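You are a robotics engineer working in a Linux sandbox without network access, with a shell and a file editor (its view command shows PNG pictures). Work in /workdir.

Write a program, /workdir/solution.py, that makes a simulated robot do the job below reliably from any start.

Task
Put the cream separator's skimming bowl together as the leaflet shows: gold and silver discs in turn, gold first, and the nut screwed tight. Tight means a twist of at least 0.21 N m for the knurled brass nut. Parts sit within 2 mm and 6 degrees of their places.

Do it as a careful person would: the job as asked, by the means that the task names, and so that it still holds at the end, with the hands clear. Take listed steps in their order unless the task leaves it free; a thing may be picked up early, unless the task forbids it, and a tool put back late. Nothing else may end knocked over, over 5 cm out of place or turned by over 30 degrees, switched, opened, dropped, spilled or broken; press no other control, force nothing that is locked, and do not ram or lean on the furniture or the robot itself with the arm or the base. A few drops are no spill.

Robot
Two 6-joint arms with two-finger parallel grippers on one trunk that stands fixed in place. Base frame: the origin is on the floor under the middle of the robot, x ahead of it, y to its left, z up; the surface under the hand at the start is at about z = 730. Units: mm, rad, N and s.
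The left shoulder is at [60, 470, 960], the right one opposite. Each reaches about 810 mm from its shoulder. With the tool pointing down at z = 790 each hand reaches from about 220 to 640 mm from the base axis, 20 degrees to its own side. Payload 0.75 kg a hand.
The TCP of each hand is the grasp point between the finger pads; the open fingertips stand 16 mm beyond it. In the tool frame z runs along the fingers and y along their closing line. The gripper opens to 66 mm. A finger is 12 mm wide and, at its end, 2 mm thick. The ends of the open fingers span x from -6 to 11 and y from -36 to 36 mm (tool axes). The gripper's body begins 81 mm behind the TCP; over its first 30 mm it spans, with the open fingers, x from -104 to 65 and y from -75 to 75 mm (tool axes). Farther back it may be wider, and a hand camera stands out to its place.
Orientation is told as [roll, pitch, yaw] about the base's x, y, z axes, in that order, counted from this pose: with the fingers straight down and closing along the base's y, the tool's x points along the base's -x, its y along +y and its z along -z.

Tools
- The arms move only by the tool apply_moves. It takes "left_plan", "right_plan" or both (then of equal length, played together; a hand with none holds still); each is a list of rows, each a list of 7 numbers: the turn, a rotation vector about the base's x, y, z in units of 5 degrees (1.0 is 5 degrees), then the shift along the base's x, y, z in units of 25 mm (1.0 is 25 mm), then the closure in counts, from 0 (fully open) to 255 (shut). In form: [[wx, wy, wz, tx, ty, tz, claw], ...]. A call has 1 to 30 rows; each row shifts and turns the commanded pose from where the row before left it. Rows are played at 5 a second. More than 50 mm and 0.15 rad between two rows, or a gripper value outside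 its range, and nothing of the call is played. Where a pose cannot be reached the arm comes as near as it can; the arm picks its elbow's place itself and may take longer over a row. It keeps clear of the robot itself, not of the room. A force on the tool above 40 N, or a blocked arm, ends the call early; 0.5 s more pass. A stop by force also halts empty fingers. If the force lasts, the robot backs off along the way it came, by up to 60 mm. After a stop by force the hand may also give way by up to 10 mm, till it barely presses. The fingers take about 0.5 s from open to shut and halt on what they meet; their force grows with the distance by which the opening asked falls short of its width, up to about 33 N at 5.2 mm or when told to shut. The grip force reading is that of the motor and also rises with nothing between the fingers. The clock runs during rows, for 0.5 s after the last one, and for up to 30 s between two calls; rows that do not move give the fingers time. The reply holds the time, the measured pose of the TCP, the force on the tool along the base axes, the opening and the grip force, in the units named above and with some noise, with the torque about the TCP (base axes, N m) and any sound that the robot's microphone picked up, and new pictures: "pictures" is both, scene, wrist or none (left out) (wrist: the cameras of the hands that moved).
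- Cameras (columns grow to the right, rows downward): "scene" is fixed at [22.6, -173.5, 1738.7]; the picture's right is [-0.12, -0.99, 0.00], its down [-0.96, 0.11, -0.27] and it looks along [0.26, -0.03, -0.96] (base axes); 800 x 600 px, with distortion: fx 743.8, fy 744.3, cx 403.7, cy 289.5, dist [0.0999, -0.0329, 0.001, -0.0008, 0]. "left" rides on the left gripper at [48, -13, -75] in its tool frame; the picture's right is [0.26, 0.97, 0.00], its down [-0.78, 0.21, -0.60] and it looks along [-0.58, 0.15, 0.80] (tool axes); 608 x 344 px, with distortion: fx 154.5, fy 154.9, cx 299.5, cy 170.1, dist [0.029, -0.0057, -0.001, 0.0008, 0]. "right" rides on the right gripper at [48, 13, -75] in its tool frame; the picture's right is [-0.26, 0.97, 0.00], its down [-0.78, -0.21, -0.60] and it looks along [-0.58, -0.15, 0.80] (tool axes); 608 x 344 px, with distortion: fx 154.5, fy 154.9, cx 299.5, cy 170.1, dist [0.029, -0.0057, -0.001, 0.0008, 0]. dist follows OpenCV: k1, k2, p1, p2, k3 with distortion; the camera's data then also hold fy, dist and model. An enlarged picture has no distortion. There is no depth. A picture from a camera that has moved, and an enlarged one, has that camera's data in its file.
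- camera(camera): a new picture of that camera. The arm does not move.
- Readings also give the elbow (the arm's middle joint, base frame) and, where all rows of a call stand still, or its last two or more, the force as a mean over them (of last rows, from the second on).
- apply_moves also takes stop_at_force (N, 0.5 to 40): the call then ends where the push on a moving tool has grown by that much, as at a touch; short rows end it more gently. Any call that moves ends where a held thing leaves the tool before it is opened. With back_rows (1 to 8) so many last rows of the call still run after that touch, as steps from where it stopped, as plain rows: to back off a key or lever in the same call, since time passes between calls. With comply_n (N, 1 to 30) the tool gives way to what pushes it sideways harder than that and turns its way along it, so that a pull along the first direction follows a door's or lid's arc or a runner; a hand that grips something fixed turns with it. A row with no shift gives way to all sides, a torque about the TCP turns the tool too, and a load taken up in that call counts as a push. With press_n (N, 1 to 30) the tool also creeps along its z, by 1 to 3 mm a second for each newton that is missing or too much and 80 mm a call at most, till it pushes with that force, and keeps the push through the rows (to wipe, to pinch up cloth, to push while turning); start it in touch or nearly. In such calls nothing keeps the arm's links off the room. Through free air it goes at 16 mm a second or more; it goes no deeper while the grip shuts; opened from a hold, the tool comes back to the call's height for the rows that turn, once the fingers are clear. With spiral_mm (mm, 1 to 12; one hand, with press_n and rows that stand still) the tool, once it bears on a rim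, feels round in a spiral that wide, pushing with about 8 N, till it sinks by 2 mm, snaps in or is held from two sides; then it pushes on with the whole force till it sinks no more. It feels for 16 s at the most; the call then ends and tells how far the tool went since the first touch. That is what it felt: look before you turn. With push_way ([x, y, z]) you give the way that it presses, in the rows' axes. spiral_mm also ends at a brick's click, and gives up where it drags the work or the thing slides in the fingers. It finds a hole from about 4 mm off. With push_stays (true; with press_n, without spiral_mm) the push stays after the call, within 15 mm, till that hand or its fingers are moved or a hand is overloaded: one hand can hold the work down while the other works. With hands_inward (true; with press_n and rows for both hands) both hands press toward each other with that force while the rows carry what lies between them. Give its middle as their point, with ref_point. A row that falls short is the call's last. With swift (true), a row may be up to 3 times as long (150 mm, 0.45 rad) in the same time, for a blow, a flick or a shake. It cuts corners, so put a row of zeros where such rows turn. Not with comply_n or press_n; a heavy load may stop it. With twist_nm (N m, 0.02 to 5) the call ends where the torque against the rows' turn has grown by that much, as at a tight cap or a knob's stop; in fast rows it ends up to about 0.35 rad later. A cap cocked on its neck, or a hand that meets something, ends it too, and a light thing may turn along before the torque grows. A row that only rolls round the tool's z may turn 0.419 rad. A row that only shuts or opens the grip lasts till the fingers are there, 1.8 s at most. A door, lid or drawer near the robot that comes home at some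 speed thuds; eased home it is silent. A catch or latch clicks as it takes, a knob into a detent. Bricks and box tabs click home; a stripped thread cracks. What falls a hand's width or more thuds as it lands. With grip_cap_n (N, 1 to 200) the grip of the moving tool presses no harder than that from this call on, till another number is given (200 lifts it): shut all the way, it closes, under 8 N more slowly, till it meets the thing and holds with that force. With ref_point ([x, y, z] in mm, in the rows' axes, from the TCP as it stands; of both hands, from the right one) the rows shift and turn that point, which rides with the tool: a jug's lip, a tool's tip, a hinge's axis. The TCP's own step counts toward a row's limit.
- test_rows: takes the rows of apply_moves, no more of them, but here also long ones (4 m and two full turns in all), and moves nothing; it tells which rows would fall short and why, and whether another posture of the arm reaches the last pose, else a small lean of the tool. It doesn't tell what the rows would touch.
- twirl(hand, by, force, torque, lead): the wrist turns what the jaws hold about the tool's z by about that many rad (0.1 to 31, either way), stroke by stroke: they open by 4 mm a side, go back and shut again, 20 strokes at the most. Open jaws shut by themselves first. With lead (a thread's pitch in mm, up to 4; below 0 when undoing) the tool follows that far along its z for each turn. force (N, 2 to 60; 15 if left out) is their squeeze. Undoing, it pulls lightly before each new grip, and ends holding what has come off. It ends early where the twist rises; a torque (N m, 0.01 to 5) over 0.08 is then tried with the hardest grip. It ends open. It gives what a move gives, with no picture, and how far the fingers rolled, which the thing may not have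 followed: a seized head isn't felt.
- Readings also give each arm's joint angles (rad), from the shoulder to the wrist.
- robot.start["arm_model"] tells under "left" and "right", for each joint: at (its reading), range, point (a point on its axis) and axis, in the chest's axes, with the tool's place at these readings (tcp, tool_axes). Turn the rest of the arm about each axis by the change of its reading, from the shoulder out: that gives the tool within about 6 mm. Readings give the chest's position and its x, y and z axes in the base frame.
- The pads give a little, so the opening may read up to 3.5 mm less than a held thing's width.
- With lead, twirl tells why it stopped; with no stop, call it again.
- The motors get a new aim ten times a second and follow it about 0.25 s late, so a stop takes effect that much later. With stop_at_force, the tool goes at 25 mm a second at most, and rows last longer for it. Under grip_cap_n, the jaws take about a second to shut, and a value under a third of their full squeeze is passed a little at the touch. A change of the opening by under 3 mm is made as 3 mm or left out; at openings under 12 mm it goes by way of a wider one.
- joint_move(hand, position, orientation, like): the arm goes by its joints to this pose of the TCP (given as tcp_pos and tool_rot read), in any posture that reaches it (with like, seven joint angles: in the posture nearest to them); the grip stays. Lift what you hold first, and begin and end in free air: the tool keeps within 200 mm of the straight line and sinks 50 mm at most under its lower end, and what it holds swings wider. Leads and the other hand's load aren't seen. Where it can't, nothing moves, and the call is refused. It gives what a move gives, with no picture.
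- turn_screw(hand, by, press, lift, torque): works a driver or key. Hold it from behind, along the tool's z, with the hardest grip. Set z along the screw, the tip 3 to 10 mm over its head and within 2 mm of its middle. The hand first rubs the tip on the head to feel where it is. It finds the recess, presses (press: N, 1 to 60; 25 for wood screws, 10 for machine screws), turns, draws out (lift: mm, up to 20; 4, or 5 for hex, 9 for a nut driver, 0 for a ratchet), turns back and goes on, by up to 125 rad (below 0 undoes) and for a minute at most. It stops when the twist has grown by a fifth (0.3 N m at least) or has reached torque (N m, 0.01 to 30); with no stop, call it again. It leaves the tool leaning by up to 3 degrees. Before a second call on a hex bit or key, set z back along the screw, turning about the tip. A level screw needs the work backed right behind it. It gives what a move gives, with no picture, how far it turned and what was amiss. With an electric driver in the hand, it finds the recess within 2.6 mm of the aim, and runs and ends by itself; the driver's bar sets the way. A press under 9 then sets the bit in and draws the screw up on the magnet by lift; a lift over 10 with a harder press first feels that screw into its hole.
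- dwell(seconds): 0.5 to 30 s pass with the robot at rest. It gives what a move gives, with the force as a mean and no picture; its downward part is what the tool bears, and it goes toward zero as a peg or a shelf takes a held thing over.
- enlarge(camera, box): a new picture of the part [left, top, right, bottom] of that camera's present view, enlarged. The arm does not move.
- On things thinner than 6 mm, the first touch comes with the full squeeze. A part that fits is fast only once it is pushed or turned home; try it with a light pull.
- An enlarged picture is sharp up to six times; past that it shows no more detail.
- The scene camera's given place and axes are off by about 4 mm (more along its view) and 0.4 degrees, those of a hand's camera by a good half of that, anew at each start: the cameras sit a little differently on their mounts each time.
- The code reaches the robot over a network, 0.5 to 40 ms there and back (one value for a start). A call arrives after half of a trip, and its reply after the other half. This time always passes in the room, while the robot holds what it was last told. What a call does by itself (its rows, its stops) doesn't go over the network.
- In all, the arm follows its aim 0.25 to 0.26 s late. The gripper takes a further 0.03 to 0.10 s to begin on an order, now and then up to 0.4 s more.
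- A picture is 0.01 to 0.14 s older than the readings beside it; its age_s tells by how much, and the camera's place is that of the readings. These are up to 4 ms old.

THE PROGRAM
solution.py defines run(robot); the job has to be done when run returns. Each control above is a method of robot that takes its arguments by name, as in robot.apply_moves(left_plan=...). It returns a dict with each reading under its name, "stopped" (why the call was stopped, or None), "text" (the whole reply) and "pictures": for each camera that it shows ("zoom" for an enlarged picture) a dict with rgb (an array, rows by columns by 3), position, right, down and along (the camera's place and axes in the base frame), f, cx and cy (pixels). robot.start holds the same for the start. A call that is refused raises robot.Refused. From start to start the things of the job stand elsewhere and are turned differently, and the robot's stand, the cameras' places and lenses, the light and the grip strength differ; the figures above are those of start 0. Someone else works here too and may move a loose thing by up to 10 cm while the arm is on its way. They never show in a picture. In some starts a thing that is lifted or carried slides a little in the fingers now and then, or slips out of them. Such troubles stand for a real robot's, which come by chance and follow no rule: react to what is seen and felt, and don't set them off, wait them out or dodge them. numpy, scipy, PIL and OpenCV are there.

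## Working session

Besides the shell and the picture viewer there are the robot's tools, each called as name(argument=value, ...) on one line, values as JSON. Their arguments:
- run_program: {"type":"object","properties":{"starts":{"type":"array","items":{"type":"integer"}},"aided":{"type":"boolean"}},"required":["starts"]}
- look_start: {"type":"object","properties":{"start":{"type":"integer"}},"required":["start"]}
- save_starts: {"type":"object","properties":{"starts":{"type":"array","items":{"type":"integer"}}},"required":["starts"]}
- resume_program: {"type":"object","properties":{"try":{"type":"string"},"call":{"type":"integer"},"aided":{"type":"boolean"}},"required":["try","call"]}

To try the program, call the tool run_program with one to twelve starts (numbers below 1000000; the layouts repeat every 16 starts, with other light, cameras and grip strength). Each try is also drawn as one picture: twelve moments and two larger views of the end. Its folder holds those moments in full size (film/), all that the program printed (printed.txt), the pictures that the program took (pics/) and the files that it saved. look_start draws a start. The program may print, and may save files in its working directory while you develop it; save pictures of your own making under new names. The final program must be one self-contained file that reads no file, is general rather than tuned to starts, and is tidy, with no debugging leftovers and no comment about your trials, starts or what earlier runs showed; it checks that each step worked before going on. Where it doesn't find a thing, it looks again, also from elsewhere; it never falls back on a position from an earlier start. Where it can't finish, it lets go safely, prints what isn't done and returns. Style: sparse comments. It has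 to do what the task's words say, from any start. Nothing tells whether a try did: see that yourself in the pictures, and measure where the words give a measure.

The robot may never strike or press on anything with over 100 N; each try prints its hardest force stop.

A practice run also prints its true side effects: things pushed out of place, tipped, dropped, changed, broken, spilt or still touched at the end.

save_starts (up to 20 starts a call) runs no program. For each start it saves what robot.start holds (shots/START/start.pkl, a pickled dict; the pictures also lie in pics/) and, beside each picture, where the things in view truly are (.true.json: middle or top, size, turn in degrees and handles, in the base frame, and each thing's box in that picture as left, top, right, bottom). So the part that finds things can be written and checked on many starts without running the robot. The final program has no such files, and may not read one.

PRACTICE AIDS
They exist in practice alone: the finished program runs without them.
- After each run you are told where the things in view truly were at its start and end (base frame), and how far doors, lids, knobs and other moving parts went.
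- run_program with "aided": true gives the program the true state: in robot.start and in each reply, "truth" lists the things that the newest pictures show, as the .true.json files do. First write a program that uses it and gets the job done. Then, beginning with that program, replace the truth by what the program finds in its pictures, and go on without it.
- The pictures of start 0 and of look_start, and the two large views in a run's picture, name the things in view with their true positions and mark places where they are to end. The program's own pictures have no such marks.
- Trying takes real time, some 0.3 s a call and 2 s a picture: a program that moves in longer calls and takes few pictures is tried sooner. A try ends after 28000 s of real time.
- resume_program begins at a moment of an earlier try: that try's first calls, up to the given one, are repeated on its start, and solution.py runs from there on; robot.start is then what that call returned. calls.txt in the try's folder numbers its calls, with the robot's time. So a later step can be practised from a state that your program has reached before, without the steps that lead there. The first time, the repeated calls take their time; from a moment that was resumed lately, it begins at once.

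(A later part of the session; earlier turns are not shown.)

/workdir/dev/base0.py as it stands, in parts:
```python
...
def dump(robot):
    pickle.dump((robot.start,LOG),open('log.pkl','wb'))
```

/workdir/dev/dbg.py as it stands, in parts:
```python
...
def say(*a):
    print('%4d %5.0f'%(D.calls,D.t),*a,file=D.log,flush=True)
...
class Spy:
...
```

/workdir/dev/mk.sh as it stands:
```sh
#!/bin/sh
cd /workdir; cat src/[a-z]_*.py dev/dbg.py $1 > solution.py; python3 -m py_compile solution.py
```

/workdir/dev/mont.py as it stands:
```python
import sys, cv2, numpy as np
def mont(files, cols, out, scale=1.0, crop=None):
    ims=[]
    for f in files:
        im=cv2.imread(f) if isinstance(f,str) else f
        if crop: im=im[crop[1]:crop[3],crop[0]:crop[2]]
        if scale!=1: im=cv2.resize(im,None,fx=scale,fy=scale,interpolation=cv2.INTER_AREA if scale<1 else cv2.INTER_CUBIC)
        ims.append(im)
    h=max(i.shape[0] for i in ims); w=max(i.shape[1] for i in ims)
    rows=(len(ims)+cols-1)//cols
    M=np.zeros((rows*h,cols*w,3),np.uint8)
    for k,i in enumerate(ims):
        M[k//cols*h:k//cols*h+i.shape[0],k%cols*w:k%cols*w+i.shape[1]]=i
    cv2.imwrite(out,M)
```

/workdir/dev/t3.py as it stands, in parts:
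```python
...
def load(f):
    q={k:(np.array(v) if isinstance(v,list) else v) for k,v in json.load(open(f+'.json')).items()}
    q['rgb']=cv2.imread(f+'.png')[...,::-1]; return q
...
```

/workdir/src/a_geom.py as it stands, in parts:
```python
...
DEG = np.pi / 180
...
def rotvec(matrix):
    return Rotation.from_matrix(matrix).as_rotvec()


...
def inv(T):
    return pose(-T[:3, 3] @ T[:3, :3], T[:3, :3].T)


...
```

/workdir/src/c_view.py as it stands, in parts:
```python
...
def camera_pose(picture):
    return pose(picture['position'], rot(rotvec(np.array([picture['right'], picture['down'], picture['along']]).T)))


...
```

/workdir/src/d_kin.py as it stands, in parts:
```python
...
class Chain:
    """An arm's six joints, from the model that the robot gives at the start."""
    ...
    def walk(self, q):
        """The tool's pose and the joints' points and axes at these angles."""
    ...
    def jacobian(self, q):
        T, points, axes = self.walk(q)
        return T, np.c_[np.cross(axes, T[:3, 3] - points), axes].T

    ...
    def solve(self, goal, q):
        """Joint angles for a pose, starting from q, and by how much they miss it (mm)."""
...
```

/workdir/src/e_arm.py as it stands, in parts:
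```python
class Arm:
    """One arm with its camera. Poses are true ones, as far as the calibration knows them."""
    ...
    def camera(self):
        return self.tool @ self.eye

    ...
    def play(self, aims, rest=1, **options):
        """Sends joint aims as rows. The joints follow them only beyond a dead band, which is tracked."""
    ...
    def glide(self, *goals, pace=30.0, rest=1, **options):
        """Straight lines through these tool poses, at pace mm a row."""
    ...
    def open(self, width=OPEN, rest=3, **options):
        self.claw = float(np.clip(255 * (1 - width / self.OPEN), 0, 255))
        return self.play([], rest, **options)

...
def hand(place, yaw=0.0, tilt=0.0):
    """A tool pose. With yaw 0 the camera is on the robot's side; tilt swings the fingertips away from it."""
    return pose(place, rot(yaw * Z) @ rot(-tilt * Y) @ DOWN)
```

```bash
cd /workdir; cat > dev/plot.py <<'E'
import cv2, numpy as np
def plot(series, w=480, h=320, title='', lines=False, xr=None, yr=None):
    im=np.full((h,w,3),255,'u1'); cols=[(255,0,0),(0,0,255),(0,160,0),(0,160,200),(200,0,200),(0,0,0)]
    xs=np.concatenate([s[0] for s in series]); ys=np.concatenate([s[1] for s in series])
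    xr=xr or (xs.min(),xs.max()); yr=yr or (ys.min(),ys.max())
    f=lambda x,y:(int(40+(x-xr[0])/(xr[1]-xr[0]+1e-9)*(w-50)),int(h-20-(y-yr[0])/(yr[1]-yr[0]+1e-9)*(h-40)))
    for v in np.linspace(*xr,5): cv2.line(im,f(v,yr[0]),f(v,yr[1]),(220,)*3); cv2.putText(im,'%.3g'%v,(f(v,yr[0])[0]-15,h-4),0,.35,(0,0,0))
    for v in np.linspace(*yr,5): cv2.line(im,f(xr[0],v),f(xr[1],v),(220,)*3); cv2.putText(im,'%.3g'%v,(0,f(xr[0],v)[1]+4),0,.35,(0,0,0))
    for s,c in zip(series,cols):
        P=[f(x,y) for x,y in zip(s[0],s[1])]
        for p in P: cv2.circle(im,p,2,c,-1)
        if lines: cv2.polylines(im,[np.int32(P)],False,c)
    cv2.putText(im,title,(44,13),0,.45,(0,0,0)); return im
E
python3 - <<'E'
import sys; sys.path.insert(0,'dev')
from lib import *
from plot import plot
L=pickle.load(open('runs/010_start4/id.pkl','rb'))[:90]
ims=[]
for j in range(6):
    S={0:[[],[]],2:[[],[]],4:[[],[]]}
    prev=None
    for aim,rest,q1,q2,t,F in L:
        if prev is not None:
            S[rest][0].append((aim-prev)[j]*1e3); S[rest][1].append((q1-prev)[j]*1e3)
        prev=q1 if q2 is None else q2
    ims.append(plot(list(S.values()),title='joint %d: dq vs aim-q0 (blue rest0, red 2, green 4)'%j))
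mont(ims,3,'dev/m0.png')
for aim,rest,q1,q2,t,F in L[:30:3]: print(rest,(aim-q1)*1e3,(q2-q1)*1e3)
E
```

```text
0 [  1.88  15.3  -18.96  -4.42  10.5    5.09] [-0.    0.16  0.1  -0.   -0.26  0.  ]
4 [ -2.23   6.56 -14.56  -4.52   7.88   3.91] [ 0.02  0.41 -0.71 -0.    0.3   0.02]
2 [  4.92 -16.73 -12.16  -5.27   0.41   2.65] [ 0.19 -0.02 -1.47 -0.01  1.49  0.21]
2 [ 5.95 -8.55 -6.71 -7.58  2.66  5.12] [ 0.15 -0.38  0.27 -0.    0.11  0.15]
0 [  3.19  11.61 -12.38  -2.44   4.2    5.96] [ 0.17  0.5  -0.11 -0.   -0.39  0.16]
4 [  6.84  12.54 -10.07  -8.92  10.22  10.5 ] [-0.02  0.91 -1.19 -0.02  2.28  0.01]
2 [  7.54   8.43 -10.01  -7.95   6.04   8.19] [-0.02 -0.25  0.82  0.   -0.56 -0.02]
2 [  2.89   0.6  -20.72  -7.97   2.41  11.95] [-0.13  0.48 -1.21 -0.    0.72 -0.12]
0 [  3.22  -9.03 -14.74  -3.45   2.81   4.18] [ 0.33  0.09 -0.9  -0.01  0.81  0.34]
4 [ 1.98 -4.89 -9.62 -6.53  8.66  8.02] [-0.16 -0.35  0.22  0.    0.13 -0.16]
```

View /workdir/dev/m0.png

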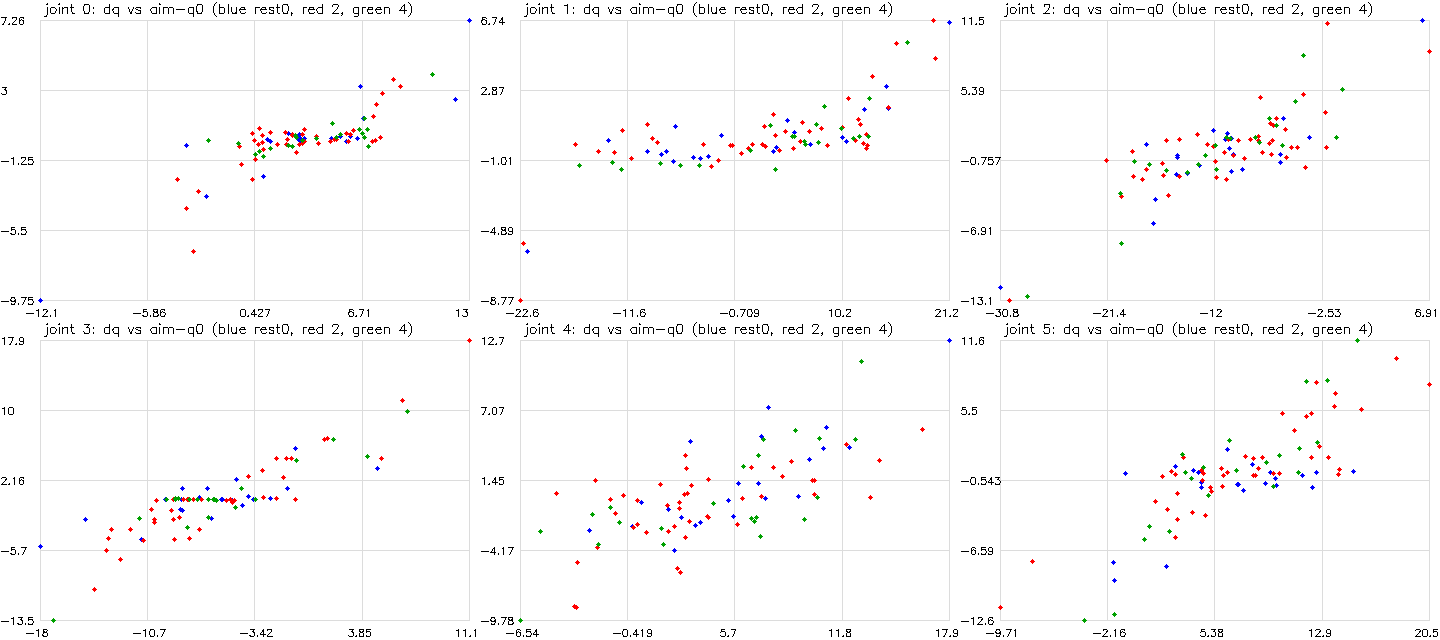

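```bash
cd /workdir; python3 - <<'E'
import sys; sys.path.insert(0,'dev')
from lib import *
from plot import plot
L=pickle.load(open('runs/010_start4/id.pkl','rb'))[:90]
A=np.array([l[0] for l in L])*1e3; Q=np.array([l[2] for l in L])*1e3
ims=[]
for j in range(6):
    m=np.mean(A[:,j]-Q[:,j]); k=np.arange(90)
    ims.append(plot([(k,A[:,j]-m-Q[0,j]),(k,Q[:,j]-Q[0,j])],w=760,h=300,title='joint %d aim blue, q red'%j,lines=True))
mont(ims,2,'dev/m0.png')
E
```

```text
(no output)
```

View /workdir/dev/m0.png

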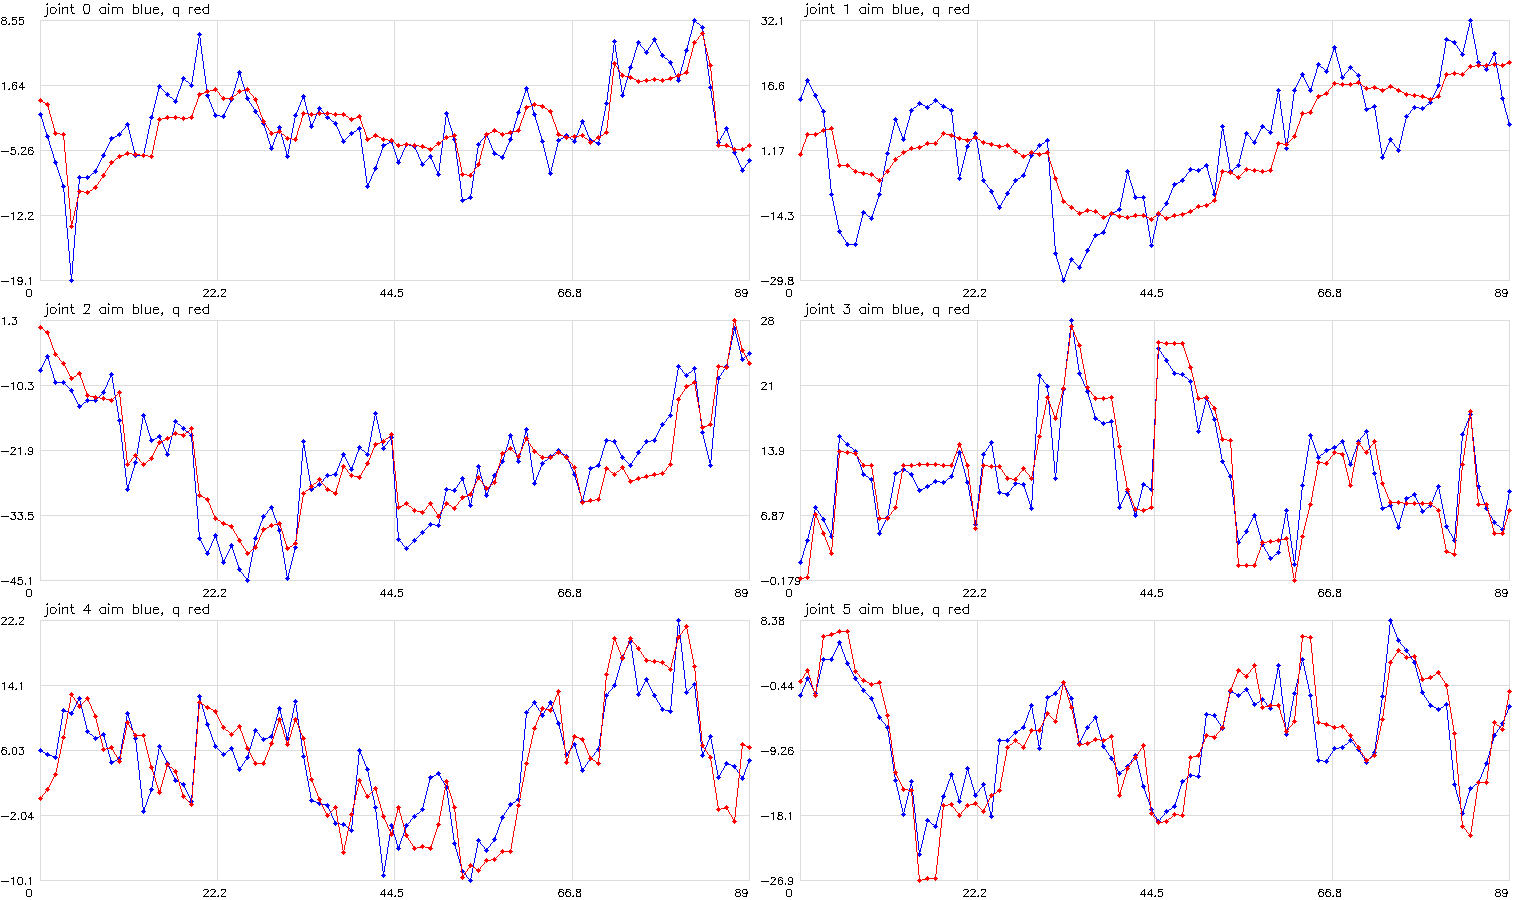

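```bash
cd /workdir; cat > dev/x2.py <<'E'
def run(robot):
    robot=Spy(robot); a=Arm(robot,'right'); b=Arm(robot,'left')
    b.glide(hand((300,330,1000)))
    L=[]
    a.glide(hand((400,-170,860),40*DEG),rest=3); a0=a.aim.copy()
    tri=lambda x: 2/np.pi*np.arcsin(np.sin(2*np.pi*x))
    for k in range(160):
        amp=np.array([10,25,18,14,14,14])*1e-3
        aim=a0+amp*tri(k/np.array([50,80,64,44,56,40.]))
        a.play([aim],3); r=a.reply
        picture=robot.camera(camera='right')['pictures']['right']
        q=a.chain.solve(camera_pose(picture)@inv(a.mount),a.q)[0]
        J=a.chain.jacobian(q)[1]
        L.append((aim,q,a.q.copy(),np.array(r['right_joint angles'])[a.chain.used],J.T@np.r_[np.array(r['right_contact_force'])*1e-3,r['right_moment']]))
    say(r['text'])
    pickle.dump(L,open('id.pkl','wb'))
E
sh dev/mk.sh dev/x2.py
```

```text
(no output)
```

run_program(starts=[4], aided=true)

```text
start 4: the program ran to its end; ended at 220 s after 322 calls; force stops 0; side effects: none; picture: runs/011_start4/film.png
truly, at the start (base frame, mm): bowl foot with spindle middle [449.0, -222.0, 778.0], turned -101.0 degrees; red sealing ring middle [337.0, -289.0, 744.0], turned -83.0 degrees; feed tube middle [449.0, -462.0, 757.0], turned -107.0 degrees; gold cone disc middle [365.0, 27.0, 760.0], turned -88.0 degrees; silver cone disc middle [280.0, -62.0, 760.0], turned -88.0 degrees; gold cone disc middle [276.0, 112.0, 760.0], turned -88.0 degrees; silver cone disc middle [452.0, 30.0, 760.0], turned -88.0 degrees; gold cone disc middle [367.0, -59.0, 760.0], turned -88.0 degrees; silver cone disc middle [363.0, 114.0, 760.0], turned -88.0 degrees; gold cone disc middle [454.0, -57.0, 760.0], turned -88.0 degrees; silver cone disc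 middle [278.0, 25.0, 760.0], turned -88.0 degrees; gold cone disc middle [450.0, 117.0, 760.0], turned -88.0 degrees; white top cone middle [272.0, -168.0, 743.0], turned -118.0 degrees; bowl hood middle [271.0, -446.0, 763.0], turned 9.0 degrees; knurled brass nut middle [274.0, -566.0, 737.0], turned 13.0 degrees; square socket rest middle [455.0, -295.0, 740.0], turned -90.0 degrees
truly, at the end (base frame, mm): bowl foot with spindle middle [449.0, -222.0, 778.0], turned -101.0 degrees; red sealing ring middle [337.0, -289.0, 744.0], turned -83.0 degrees; feed tube middle [449.0, -462.0, 757.0], turned -107.0 degrees; gold cone disc middle [365.0, 27.0, 760.0], turned -88.0 degrees; silver cone disc middle [280.0, -62.0, 760.0], turned -88.0 degrees; gold cone disc middle [276.0, 112.0, 760.0], turned -88.0 degrees; silver cone disc middle [452.0, 30.0, 760.0], turned -88.0 degrees; gold cone disc middle [367.0, -59.0, 760.0], turned -88.0 degrees; silver cone disc middle [363.0, 114.0, 760.0], turned -88.0 degrees; gold cone disc middle [454.0, -57.0, 760.0], turned -88.0 degrees; silver cone disc middle [278.0, 25.0, 760.0], turned -88.0 degrees; gold cone disc middle [450.0, 117.0, 760.0], turned -88.0 degrees; white top cone middle [272.0, -168.0, 743.0], turned -118.0 degrees; bowl hood middle [271.0, -446.0, 763.0], turned 9.0 degrees; pegged seal rest middle [337.0, -289.0, 739.0], turned -83.0 degrees; square socket rest middle [455.0, -295.0, 740.0], turned -90.0 degrees
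```

```bash
cd /workdir; tail -22 runs/011_start4/log.txt; python3 - <<'E'
import sys; sys.path.insert(0,'dev')
from lib import *
from plot import plot
L=pickle.load(open('runs/011_start4/id.pkl','rb'))
A,Q,Q1,Q2,T=[np.array([l[i] for l in L])*1e3 for i in range(5)]
ims=[]
for j in range(6):
    m=np.mean(A[:,j]-Q[:,j]); k=np.arange(len(L)); e=A[:,j]-m-Q[:,j]
    kp=np.polyfit(e,T[:,j],1); print(j,kp,np.std(T[:,j]-np.polyval(kp,e))/kp[0])
    ims.append(plot([(k,A[:,j]-m-Q[0,j]),(k,Q[:,j]-Q[0,j]),(k,(T[:,j]-kp[1])/kp[0])],w=760,h=300,title='joint %d aim blue, q red, torque/kp green'%j,lines=True))
mont(ims,2,'dev/m0.png')
E
```

```text
 322   220 t: 220.3
left_tcp_pos: [298.7, 332.9, 1009.0]
left_tool_rot: [-0.007, -0.01, 0.0]
left_contact_force: [0.6, 0.2, 0.2]
left_mean force: [-0.09, -0.25, 0.08]
left_moment: [0.0, -0.02, 0.02]
left_gripper_width: 66.1
left_gripper_force: 0.0
left_joint angles: [0.52, -0.267, 0.0, 2.026, 0.002, 1.37, 0.52]
left_elbow: [41.0, 480.9, 1264.9]
right_tcp_pos: [397.1, -169.2, 859.2]
right_tool_rot: [0.0, -0.007, 0.712]
right_contact_force: [-2.0, -1.9, 0.9]
right_mean force: [-1.55, -1.46, 0.94]
right_moment: [-0.08, 0.11, 0.01]
right_gripper_width: 66.1
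right_gripper_force: 0.0
right_joint angles: [0.728, 0.461, 0.0, 1.607, 0.0, 1.066, 0.016]
right_elbow: [199.1, -345.9, 1202.0]
right joints allow a turn about the tool's z of: [2.967, -2.967]
chest position: [0.0, -0.0, 960.0]
chest axes: [[1.0, 0.0, 0.0], [0.0, 1.0, 0.0], [0.0, 0.0, 1.0]]
0 [-9.5  16.25] -25.21406749976535
1 [-21.93 150.43] -13.608399855936218
2 [-71.77 -41.63] -8.461760743905108
3 [-0.8  -1.98] -121.94426728329636
4 [-77.44 -93.14] -4.958910065575603
5 [-0.36 -3.64] -66.94381488014824
```

View /workdir/dev/m0.png

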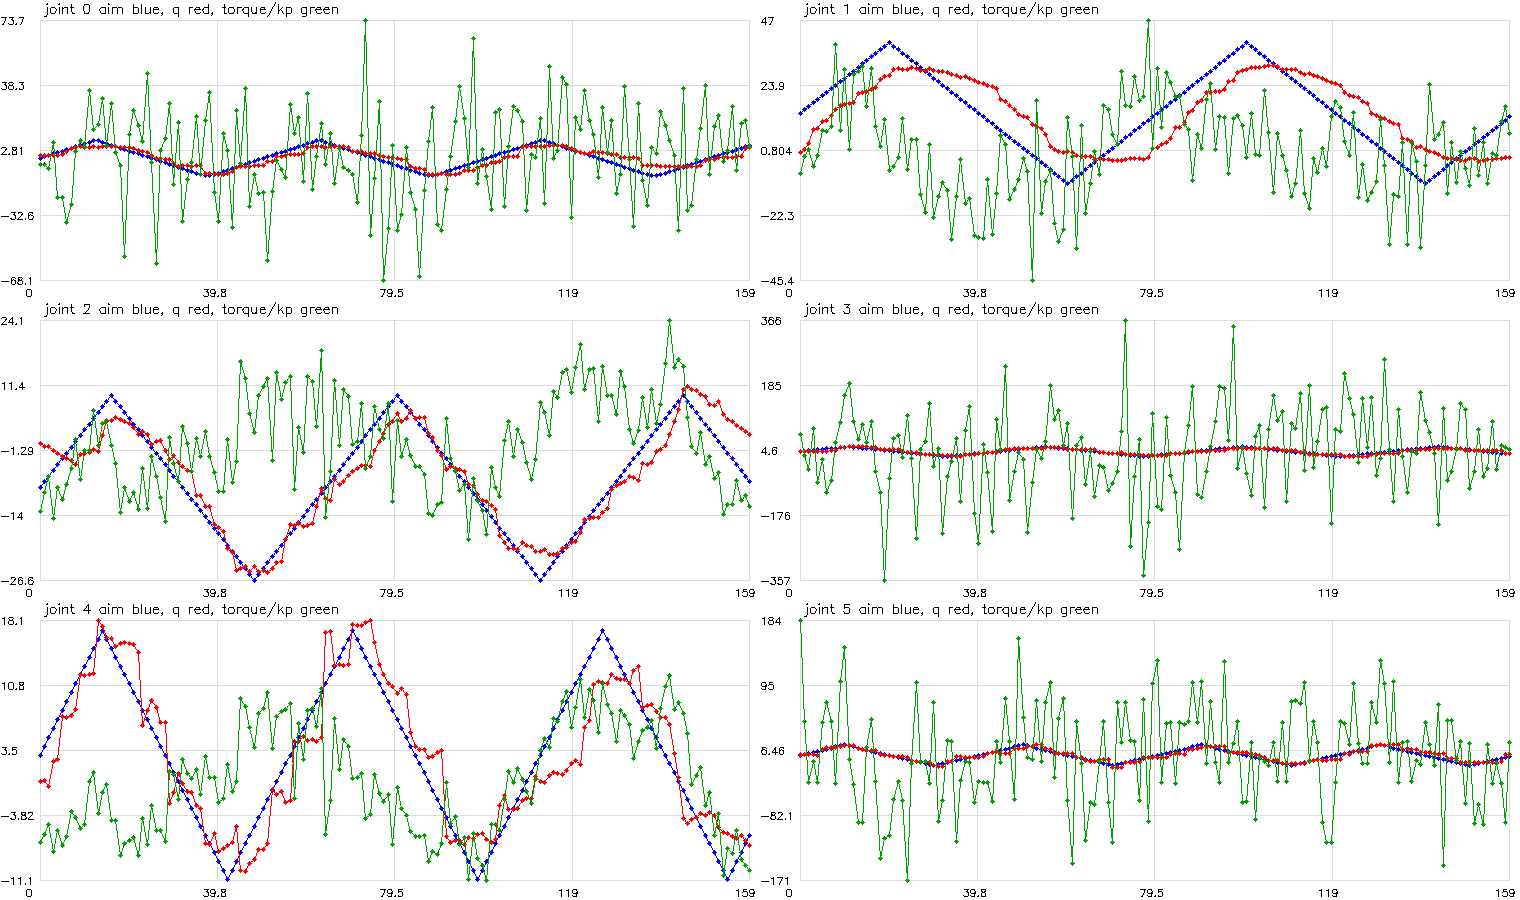

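```bash
cd /workdir; python3 - <<'E'
import sys; sys.path.insert(0,'dev')
from lib import *
from plot import plot
L=pickle.load(open('runs/011_start4/id.pkl','rb'))
A,Q,Q1,Q2,T=[np.array([l[i] for l in L])*1e3 for i in range(5)]
ims=[]
st=pickle.load(open('shots/4/start.pkl','rb')); ch=Chain(st,'right')
for j in (0,3,5):
    m=np.mean(A[:,j]-Q[:,j]); k=np.arange(len(L))
    ims.append(plot([(k,A[:,j]-m-Q[0,j]),(k,Q[:,j]-Q[0,j]),(k,Q2[:,j]-Q[0,j])],w=760,h=300,title='joint %d aim blue, q red, told green'%j,lines=True))
for j in (4,):
    m=np.mean(A[:,j]-Q[:,j]); k=np.arange(len(L))
    ims.append(plot([(k,A[:,j]-m-Q[0,j]),(k,Q[:,j]-Q[0,j]),(k,Q2[:,j]-Q[0,j])],w=760,h=300,title='joint %d aim blue, q red, told green'%j,lines=True))
TA=[ch.walk(a/1e3)[0] for a in A]; TQ=[ch.walk(a/1e3)[0] for a in Q]
E=np.array([a[:3,3]-b[:3,3] for a,b in zip(TA,TQ)]); R=np.array([rotvec(a[:3,:3]@b[:3,:3].T) for a,b in zip(TA,TQ)])*1e3
ims.append(plot([(k,E[:,i]) for i in range(3)],w=760,h=300,title='pos err xyz',lines=True))
ims.append(plot([(k,R[:,i]) for i in range(3)],w=760,h=300,title='rot err xyz',lines=True))
mont(ims,2,'dev/m0.png')
E
```

```text
(no output)
```

View /workdir/dev/m0.png

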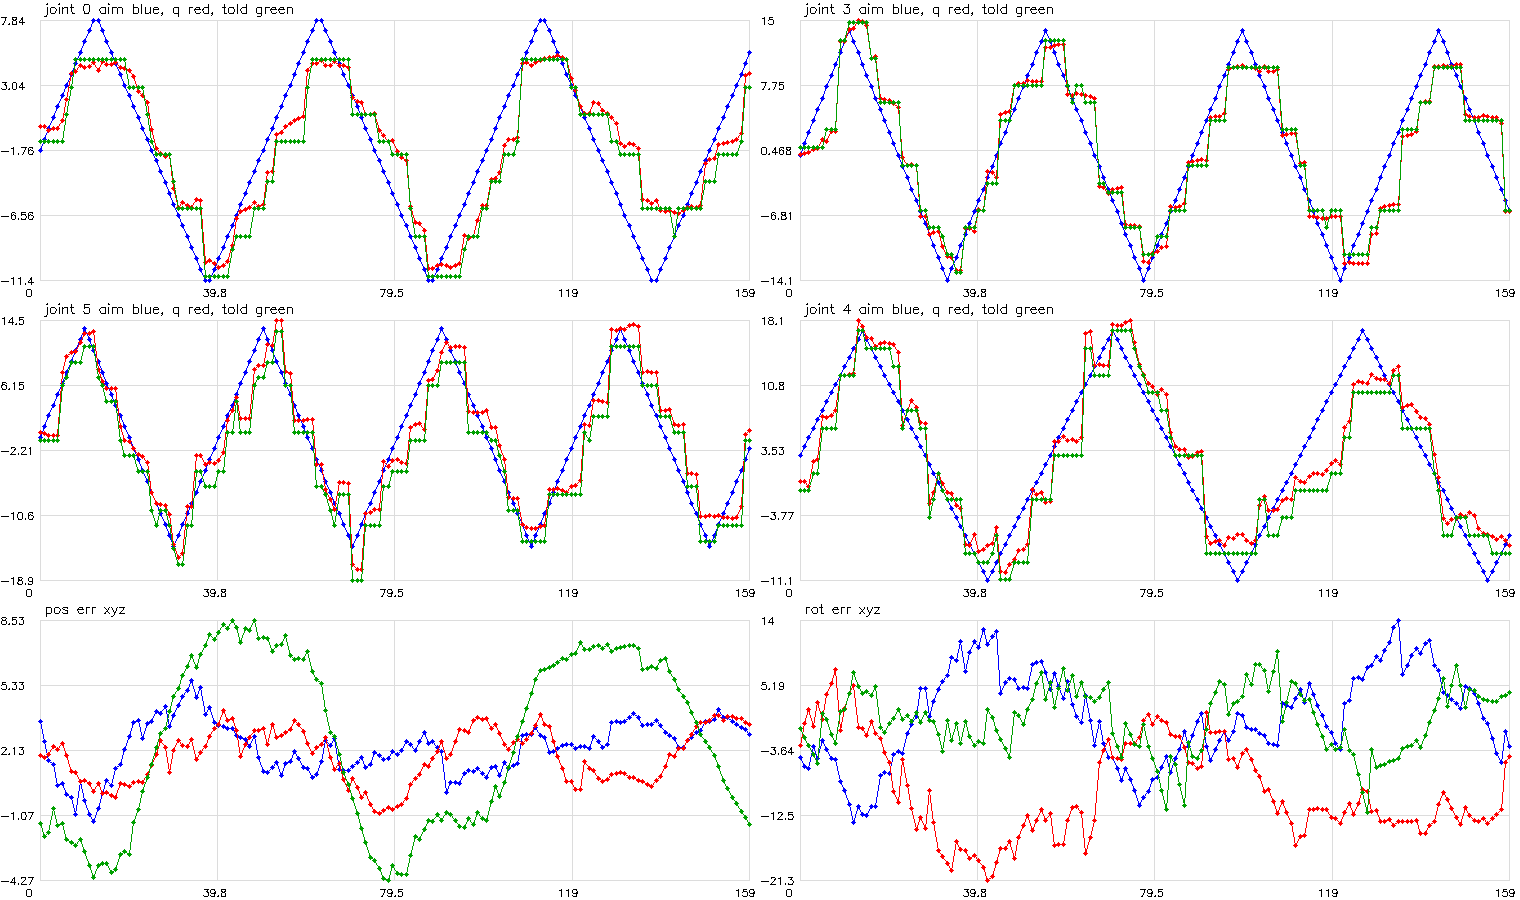

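```bash
cd /workdir; python3 - <<'E'
import sys; sys.path.insert(0,'dev')
from lib import *
np.set_printoptions(precision=1)
L=pickle.load(open('runs/011_start4/id.pkl','rb'))
A,Q,Q1,Q2,T=[np.array([l[i] for l in L])*1e3 for i in range(5)]
m=(A-Q).mean(0)
for k in range(30,80):
    d=Q[k]-Q[k-1]; print(k,' '.join('%5.1f'%x if abs(x)>0.9 else '    .' for x in d),'  |',' '.join('%5.1f'%x for x in A[k]-Q[k]-m), ' |',' '.join('%5.1f'%x for x in A[k]-A[k-1]))
E
```

```text
30  -2.5     .     .     .   1.2  -3.9   |  -1.2  -2.8  -4.1  -1.5   2.2  -0.2  |  -0.8  -1.2  -1.1  -1.3  -1.0  -1.4
31  -1.4     .  -1.3     .   2.1  -1.6   |  -0.6  -3.7  -3.8  -2.9  -0.9   2.8  |  -0.8  -1.2  -1.1  -1.3  -1.0   1.4
32     .     .     .  -1.6  -1.2     .   |  -1.7  -5.0  -4.2  -2.5  -0.8   3.7  |  -0.8  -1.2  -1.1  -1.3  -1.0   1.4
33     .     .     .  -1.2  -0.9   6.1   |  -2.3  -5.7  -4.5  -2.6  -0.9  -1.0  |  -0.8  -1.2  -1.1  -1.3  -1.0   1.4
34     .     .     .     .     .     .   |  -2.9  -6.3  -5.5  -1.2  -1.7   0.4  |  -0.8  -1.2  -1.1   1.3  -1.0   1.4
35     .     .  -4.7  -1.4  -1.4   6.5   |  -4.4  -7.0  -1.9   1.4  -1.3  -4.7  |  -0.8  -1.2  -1.1   1.3  -1.0   1.4
36     .     .     .     .     .     .   |  -5.0  -7.7  -3.0   2.8  -2.0  -3.3  |  -0.8  -1.2  -1.1   1.3  -1.0   1.4
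37  -4.6     .  -2.2   4.8  -4.0  -1.1   |  -1.3  -9.3  -2.0  -0.7   1.0  -0.8  |  -0.8  -1.2  -1.1   1.3  -1.0   1.4
38     .     .     .     .     .     .   |  -1.5  -9.8  -3.0   0.6   0.1   0.4  |   0.0  -1.2  -1.1   1.3  -1.0   1.4
39     .     .  -3.4     .   1.2     .   |  -0.4 -10.5  -0.7   2.2  -2.1   2.0  |   0.8  -1.2  -1.1   1.3  -1.0   1.4
40     .     .     .   2.5  -1.9     .   |   0.7 -11.0  -1.1   1.0  -1.2   3.0  |   0.8  -1.3  -1.1   1.3  -1.0   1.4
41     .     .     .     .     .   1.1   |   1.3 -11.7  -1.5   2.4  -2.4   3.3  |   0.8  -1.2  -1.1   1.3  -1.0   1.4
42     .     .  -3.3   4.3     .   4.2   |   1.8 -12.4   0.6  -0.7  -3.9   0.5  |   0.8  -1.3  -1.1   1.3  -1.0   1.4
43   1.1     .     .     .     .   1.3   |   1.5 -13.1   0.2   0.7  -3.1   0.6  |   0.8  -1.2  -1.1   1.3   1.0   1.4
44   2.0     .  -3.5     .   1.8   1.6   |   0.3 -13.7   2.6   2.5  -3.9   0.4  |   0.8  -1.3  -1.1   1.3   1.0   1.4
45     .  -3.7     .   7.1  -4.9  -2.7   |   0.5 -11.2   1.1  -3.3   2.0   4.5  |   0.8  -1.2  -1.1   1.3   1.0   1.4
46     .     .     .     .     .     .   |   1.2 -11.8  -0.4  -2.2   3.1   5.9  |   0.8  -1.3  -1.1   1.3   1.0   1.4
47     .  -1.5  -1.0     .     .     .   |   1.8 -11.5  -0.5  -1.0   3.2   7.3  |   0.8  -1.2  -1.1   1.3   1.0   1.4
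48     .  -1.4   1.0   3.0     .   6.3   |   2.3 -11.4  -2.7  -2.7   3.7   2.4  |   0.8  -1.2  -1.1   1.3   1.0   1.4
49     .  -2.0  -1.1     .   1.0     .   |   3.3 -10.6  -0.5  -1.6   3.7   3.3  |   0.8  -1.2   1.1   1.3   1.0   1.4
50     .     .     .     .     .     .   |   4.0 -11.3   0.4  -0.4   4.6   4.7  |   0.8  -1.2   1.1   1.3   1.0   1.4
51   2.4     .     .     .     .   2.7   |   2.4 -12.1   2.0   0.6   5.0   0.6  |   0.8  -1.2   1.1   1.3   1.0  -1.4
52     .  -2.4     .     .   6.2     .   |   3.2 -10.9   2.3   1.9  -0.1  -0.7  |   0.8  -1.2   1.1   1.3   1.0  -1.4
53   2.7     .   1.2     .     .   3.2   |   1.3 -11.5   2.3   3.2   1.4  -5.3  |   0.8  -1.2   1.1   1.3   1.0  -1.4
54     .     .     .     .     .     .   |   1.9 -12.2   3.2   4.4   2.1  -6.7  |   0.8  -1.2   1.1   1.3   1.0  -1.4
55     .  -2.1   4.3   3.8  -1.2  -6.6   |   2.3 -11.4  -0.0   1.9   4.3  -1.6  |   0.8  -1.2   1.1   1.3   1.0  -1.4
56     .  -4.5   3.0     .     .     .   |   2.8  -8.1  -1.9   0.6   5.2  -2.7  |   0.8  -1.2   1.1  -1.3   1.0  -1.4
57     .     .     .     .   6.7  -6.0   |   3.4  -8.5  -0.5  -0.8  -0.6   2.0  |   0.8  -1.2   1.1  -1.3   1.0  -1.4
58     .     .     .     .     .     .   |   4.1  -9.1   0.3  -2.2   0.5   0.6  |   0.8  -1.2   1.1  -1.3   1.0  -1.4
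59     .     .     .     .     .     .   |   4.7  -9.9   1.9  -3.5   0.9  -0.9  |   0.8  -1.3   1.1  -1.3   1.0  -1.4
60   3.4     .     .  -5.7     .     .   |   2.2 -11.3   2.8   0.9   2.3  -2.4  |   0.8  -1.2   1.1  -1.3   1.0  -1.4
61     .     .     .     .     .     .   |   2.4  -9.7   3.7  -0.3   3.2  -3.8  |   0.8   1.2   1.1  -1.3   1.0  -1.4
62     .     .   3.3     .     .  -5.8   |   3.2  -7.6   1.5  -1.8   4.5   0.7  |   0.8   1.3   1.1  -1.3   1.0  -1.4
63     .     .   3.6     .     .     .   |   3.0  -5.7  -1.0  -3.0   5.0  -0.8  |   0.0   1.2   1.1  -1.3   1.0  -1.4
64     .     .  -2.0     .  11.7  -3.3   |   2.6  -4.7   2.2  -4.1  -5.7   1.1  |  -0.8   1.2   1.1  -1.3   1.0  -1.4
65     .     .     .     .     .  -1.3   |   1.8  -3.2   3.7  -5.3  -4.9   1.0  |  -0.8   1.2   1.1  -1.3   1.0  -1.4
66     .  -1.0   4.2     .  -3.8  -1.3   |   0.7  -1.0   0.6  -6.3  -0.1   0.9  |  -0.8   1.2   1.1  -1.3   1.0  -1.4
67     .     .  -0.9  -9.8     .   3.5   |   0.2  -0.2   2.7   2.3   0.8  -4.1  |  -0.8   1.2   1.1  -1.3   1.0  -1.4
68     .     .     .     .     .     .   |  -0.6   1.4   3.2   1.1   1.9  -5.4  |  -0.8   1.2   1.1  -1.3   1.0  -1.4
69     .     .   1.0     .     .     .   |  -1.3   2.7   3.3   0.5   2.9  -6.8  |  -0.8   1.2   1.1  -1.3   1.0  -1.4
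70  -2.2     .   0.9     .   4.6 -10.5   |   0.1   4.2   3.5  -1.2  -0.7   2.3  |  -0.8   1.2   1.1  -1.3   1.0  -1.4
71     .     .     .     .     .     .   |  -0.4   5.4   4.1  -2.6  -1.6   4.3  |  -0.8   1.2   1.1  -1.3  -1.0   1.4
72     .     .     .     .     .     .   |  -1.1   6.8   4.7  -4.0  -2.5   5.8  |  -0.8   1.3   1.1  -1.3  -1.0   1.4
73  -0.9     .     .  -4.1     .   7.2   |  -1.0   7.6   5.8  -1.1  -3.9  -0.1  |  -0.8   1.2   1.1  -1.3  -1.0   1.4
74     .     .     .     .     .     .   |  -1.8   8.5   7.1  -2.3  -5.1   1.2  |  -0.8   1.2   1.1  -1.3  -1.0   1.4
75     .     .   3.0     .  -2.4     .   |  -2.7   9.9   5.2  -3.6  -3.6   2.3  |  -0.8   1.2   1.1  -1.3  -1.0   1.4
76  -1.2     .   1.9     .  -2.4     .   |  -2.3  11.2   4.4  -4.7  -2.2   3.6  |  -0.8   1.2   1.1  -1.3  -1.0   1.4
77     .     .   1.5  -3.9  -1.1   6.1   |  -2.7  12.5   4.1  -2.1  -2.1  -1.1  |  -0.8   1.3   1.1  -1.3  -1.0   1.4
78     .     .   1.7     .  -1.1     .   |  -3.0  13.1   3.5  -0.7  -2.0   0.9  |  -0.8   1.2   1.1   1.3  -1.0   1.4
79     .   3.1     .   1.0     .     .   |  -3.9  11.2   3.9  -0.5  -2.7   1.5  |  -0.8   1.3   1.1   1.3  -1.0   1.4
```

```bash
cd /workdir; cat > dev/x2.py <<'E'
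def run(robot):
    robot=Spy(robot); a=Arm(robot,'right'); b=Arm(robot,'left')
    b.glide(hand((300,330,1000)))
    L=[]
    a.glide(hand((400,-170,860),40*DEG),rest=3); a0=a.aim.copy()
    tri=lambda x: 2/np.pi*np.arcsin(np.sin(2*np.pi*x))
    for k in range(160):
        amp=np.array([10,25,18,14,14,14])*1e-3
        aim=a0+amp*tri(k/np.array([50,80,64,44,56,40.]))
        w=0.025*np.eye(6)[5]
        a.play([aim+w,aim] if k<80 else [aim+w,aim,aim+w,aim],2); r=a.reply
        picture=robot.camera(camera='right')['pictures']['right']
        q=a.chain.solve(camera_pose(picture)@inv(a.mount),a.q)[0]
        J=a.chain.jacobian(q)[1]
        L.append((aim,q,a.q.copy(),np.array(r['right_joint angles'])[a.chain.used],J.T@np.r_[np.array(r['right_contact_force'])*1e-3,r['right_moment']]))
    pickle.dump(L,open('id.pkl','wb'))
E
sh dev/mk.sh dev/x2.py; cat > dev/t12.py <<'E'
import sys; sys.path.insert(0,'dev')
from lib import *
from plot import plot
L=pickle.load(open(sorted(glob.glob('runs/*/id.pkl'))[-1],'rb'))
A,Q,Q1,Q2,T=[np.array([l[i] for l in L])*1e3 for i in range(5)]
ims=[]
for j in range(6):
    m=np.mean(A[:,j]-Q[:,j]); k=np.arange(len(L))
    ims.append(plot([(k,A[:,j]-m-Q[0,j]),(k,Q[:,j]-Q[0,j])],w=760,h=240,title='joint %d aim blue, q red'%j,lines=True))
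mont(ims,2,'dev/m0.png')
E
```

```text
(no output)
```

run_program(starts=[4], aided=true)

```text
start 4: the program ran to its end; ended at 253 s after 322 calls; force stops 0; side effects: none; picture: runs/012_start4/film.png
truly, at the start (base frame, mm): bowl foot with spindle middle [449.0, -222.0, 778.0], turned -101.0 degrees; red sealing ring middle [337.0, -289.0, 744.0], turned -83.0 degrees; feed tube middle [449.0, -462.0, 757.0], turned -107.0 degrees; gold cone disc middle [365.0, 27.0, 760.0], turned -88.0 degrees; silver cone disc middle [280.0, -62.0, 760.0], turned -88.0 degrees; gold cone disc middle [276.0, 112.0, 760.0], turned -88.0 degrees; silver cone disc middle [452.0, 30.0, 760.0], turned -88.0 degrees; gold cone disc middle [367.0, -59.0, 760.0], turned -88.0 degrees; silver cone disc middle [363.0, 114.0, 760.0], turned -88.0 degrees; gold cone disc middle [454.0, -57.0, 760.0], turned -88.0 degrees; silver cone disc middle [278.0, 25.0, 760.0], turned -88.0 degrees; gold cone disc middle [450.0, 117.0, 760.0], turned -88.0 degrees; white top cone middle [272.0, -168.0, 743.0], turned -118.0 degrees; bowl hood middle [271.0, -446.0, 763.0], turned 9.0 degrees; knurled brass nut middle [274.0, -566.0, 737.0], turned 13.0 degrees; square socket rest middle [455.0, -295.0, 740.0], turned -90.0 degrees
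truly, at the end (base frame, mm): bowl foot with spindle middle [449.0, -222.0, 778.0], turned -101.0 degrees; red sealing ring middle [337.0, -289.0, 744.0], turned -83.0 degrees; feed tube middle [449.0, -462.0, 757.0], turned -107.0 degrees; gold cone disc middle [365.0, 27.0, 760.0], turned -88.0 degrees; silver cone disc middle [280.0, -62.0, 760.0], turned -88.0 degrees; gold cone disc middle [276.0, 112.0, 760.0], turned -88.0 degrees; silver cone disc middle [452.0, 30.0, 760.0], turned -88.0 degrees; gold cone disc middle [367.0, -59.0, 760.0], turned -88.0 degrees; silver cone disc middle [363.0, 114.0, 760.0], turned -88.0 degrees; gold cone disc middle [454.0, -57.0, 760.0], turned -88.0 degrees; silver cone disc middle [278.0, 25.0, 760.0], turned -88.0 degrees; gold cone disc middle [450.0, 117.0, 760.0], turned -88.0 degrees; white top cone middle [272.0, -168.0, 743.0], turned -118.0 degrees; bowl hood middle [271.0, -446.0, 763.0], turned 9.0 degrees; square socket rest middle [455.0, -295.0, 740.0], turned -90.0 degrees; pegged seal rest middle [337.0, -289.0, 739.0], turned -83.0 degrees
```

```bash
cd /workdir; python3 dev/t12.py
```

```text
(no output)
```

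View /workdir/dev/m0.png

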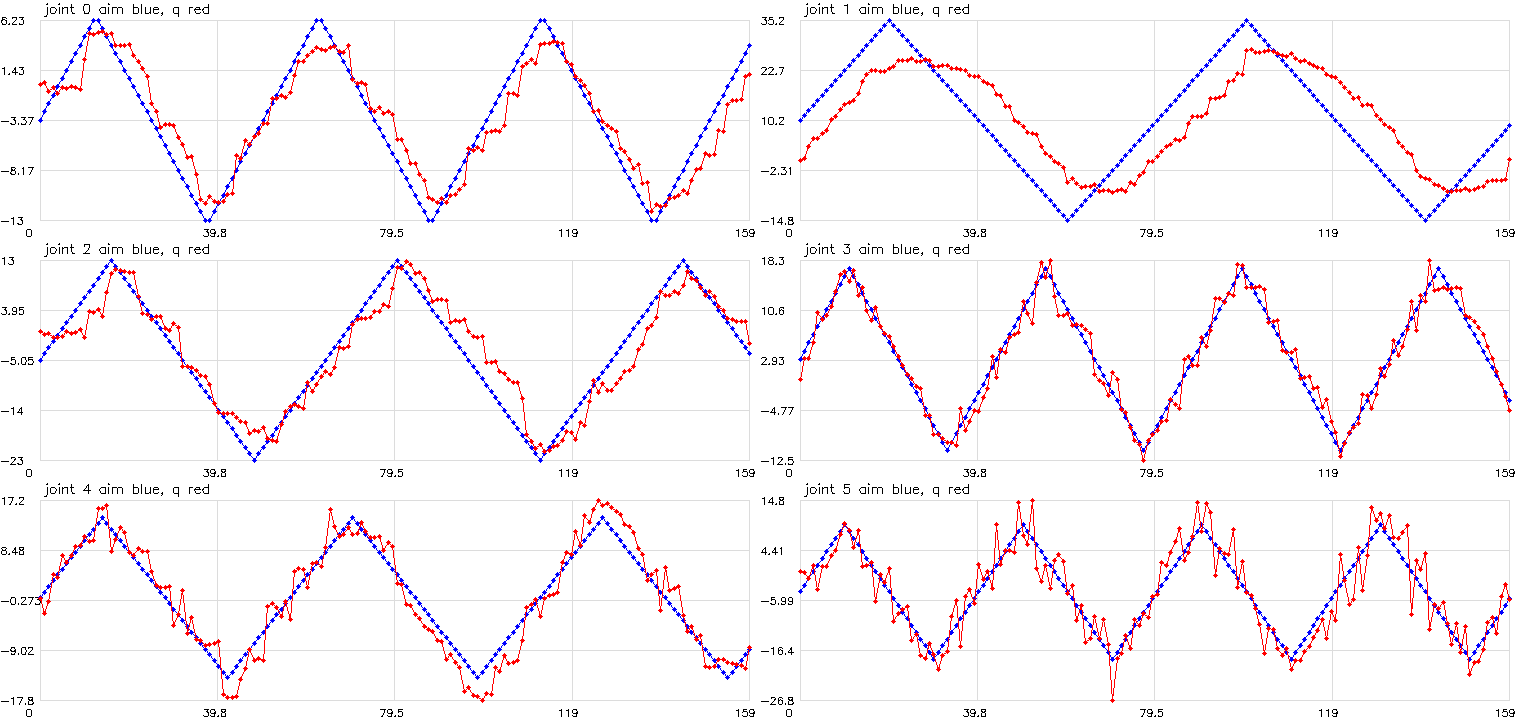

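```bash
cd /workdir; python3 - <<'E'
import sys; sys.path.insert(0,'dev')
from lib import *
mont(['shots/%d/pics/000_scene.png'%k for k in (0,4,9,10,12,15)],3,'dev/m0.png',0.64)
E
ls shots/4/pics; python3 -c "
import json; d=json.load(open('/workdir/shots/4/pics/000_scene.true.json')); print(json.dumps(d)[:1200])"
```

```text
000_left.json
000_left.png
000_left.true.json
000_right.json
000_right.png
000_right.true.json
000_scene.json
000_scene.png
000_scene.true.json
{"time_s": 0.0, "things": [{"name": "bowl foot with spindle", "centre": [449.0, -222.0, 778.0], "size": [70.0, 70.0, 99.0], "yaw": -101.0, "tilt": 28, "foot_top_z": [718.0, 838.0], "box": [352, 176, 412, 228]}, {"name": "red sealing ring", "centre": [337.0, -289.0, 744.0], "size": [68.0, 68.0, 4.0], "yaw": -83.0, "tilt": 0, "foot_top_z": [742.0, 746.0], "box": [433, 232, 485, 282]}, {"name": "feed tube", "centre": [449.0, -462.0, 757.0], "size": [56.0, 56.0, 55.0], "yaw": -107.0, "tilt": 0, "foot_top_z": [730.0, 785.0], "box": [513, 112, 554, 157]}, {"name": "gold cone disc", "centre": [365.0, 27.0, 760.0], "size": [56.0, 56.0, 14.0], "yaw": -88.0, "tilt": 0, "foot_top_z": [752.0, 767.0], "box": [200, 319, 246, 364]}, {"name": "silver cone disc", "centre": [280.0, -62.0, 760.0], "size": [56.0, 56.0, 14.0], "yaw": -88.0, "tilt": 0, "foot_top_z": [752.0, 767.0], "box": [294, 348, 340, 393]}, {"name": "gold cone disc", "centre": [276.0, 112.0, 760.0], "size": [56.0, 56.0, 14.0], "yaw": -88.0, "tilt": 0, "foot_top_z": [752.0, 767.0], "box": [161, 413, 210, 461]}, {"name": "silver cone disc", "centre": [452.0, 30.0, 760.0], "size": [56.0, 56.0, 14.0], "yaw": -88.0, "tilt": 0, "foot_top_
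```

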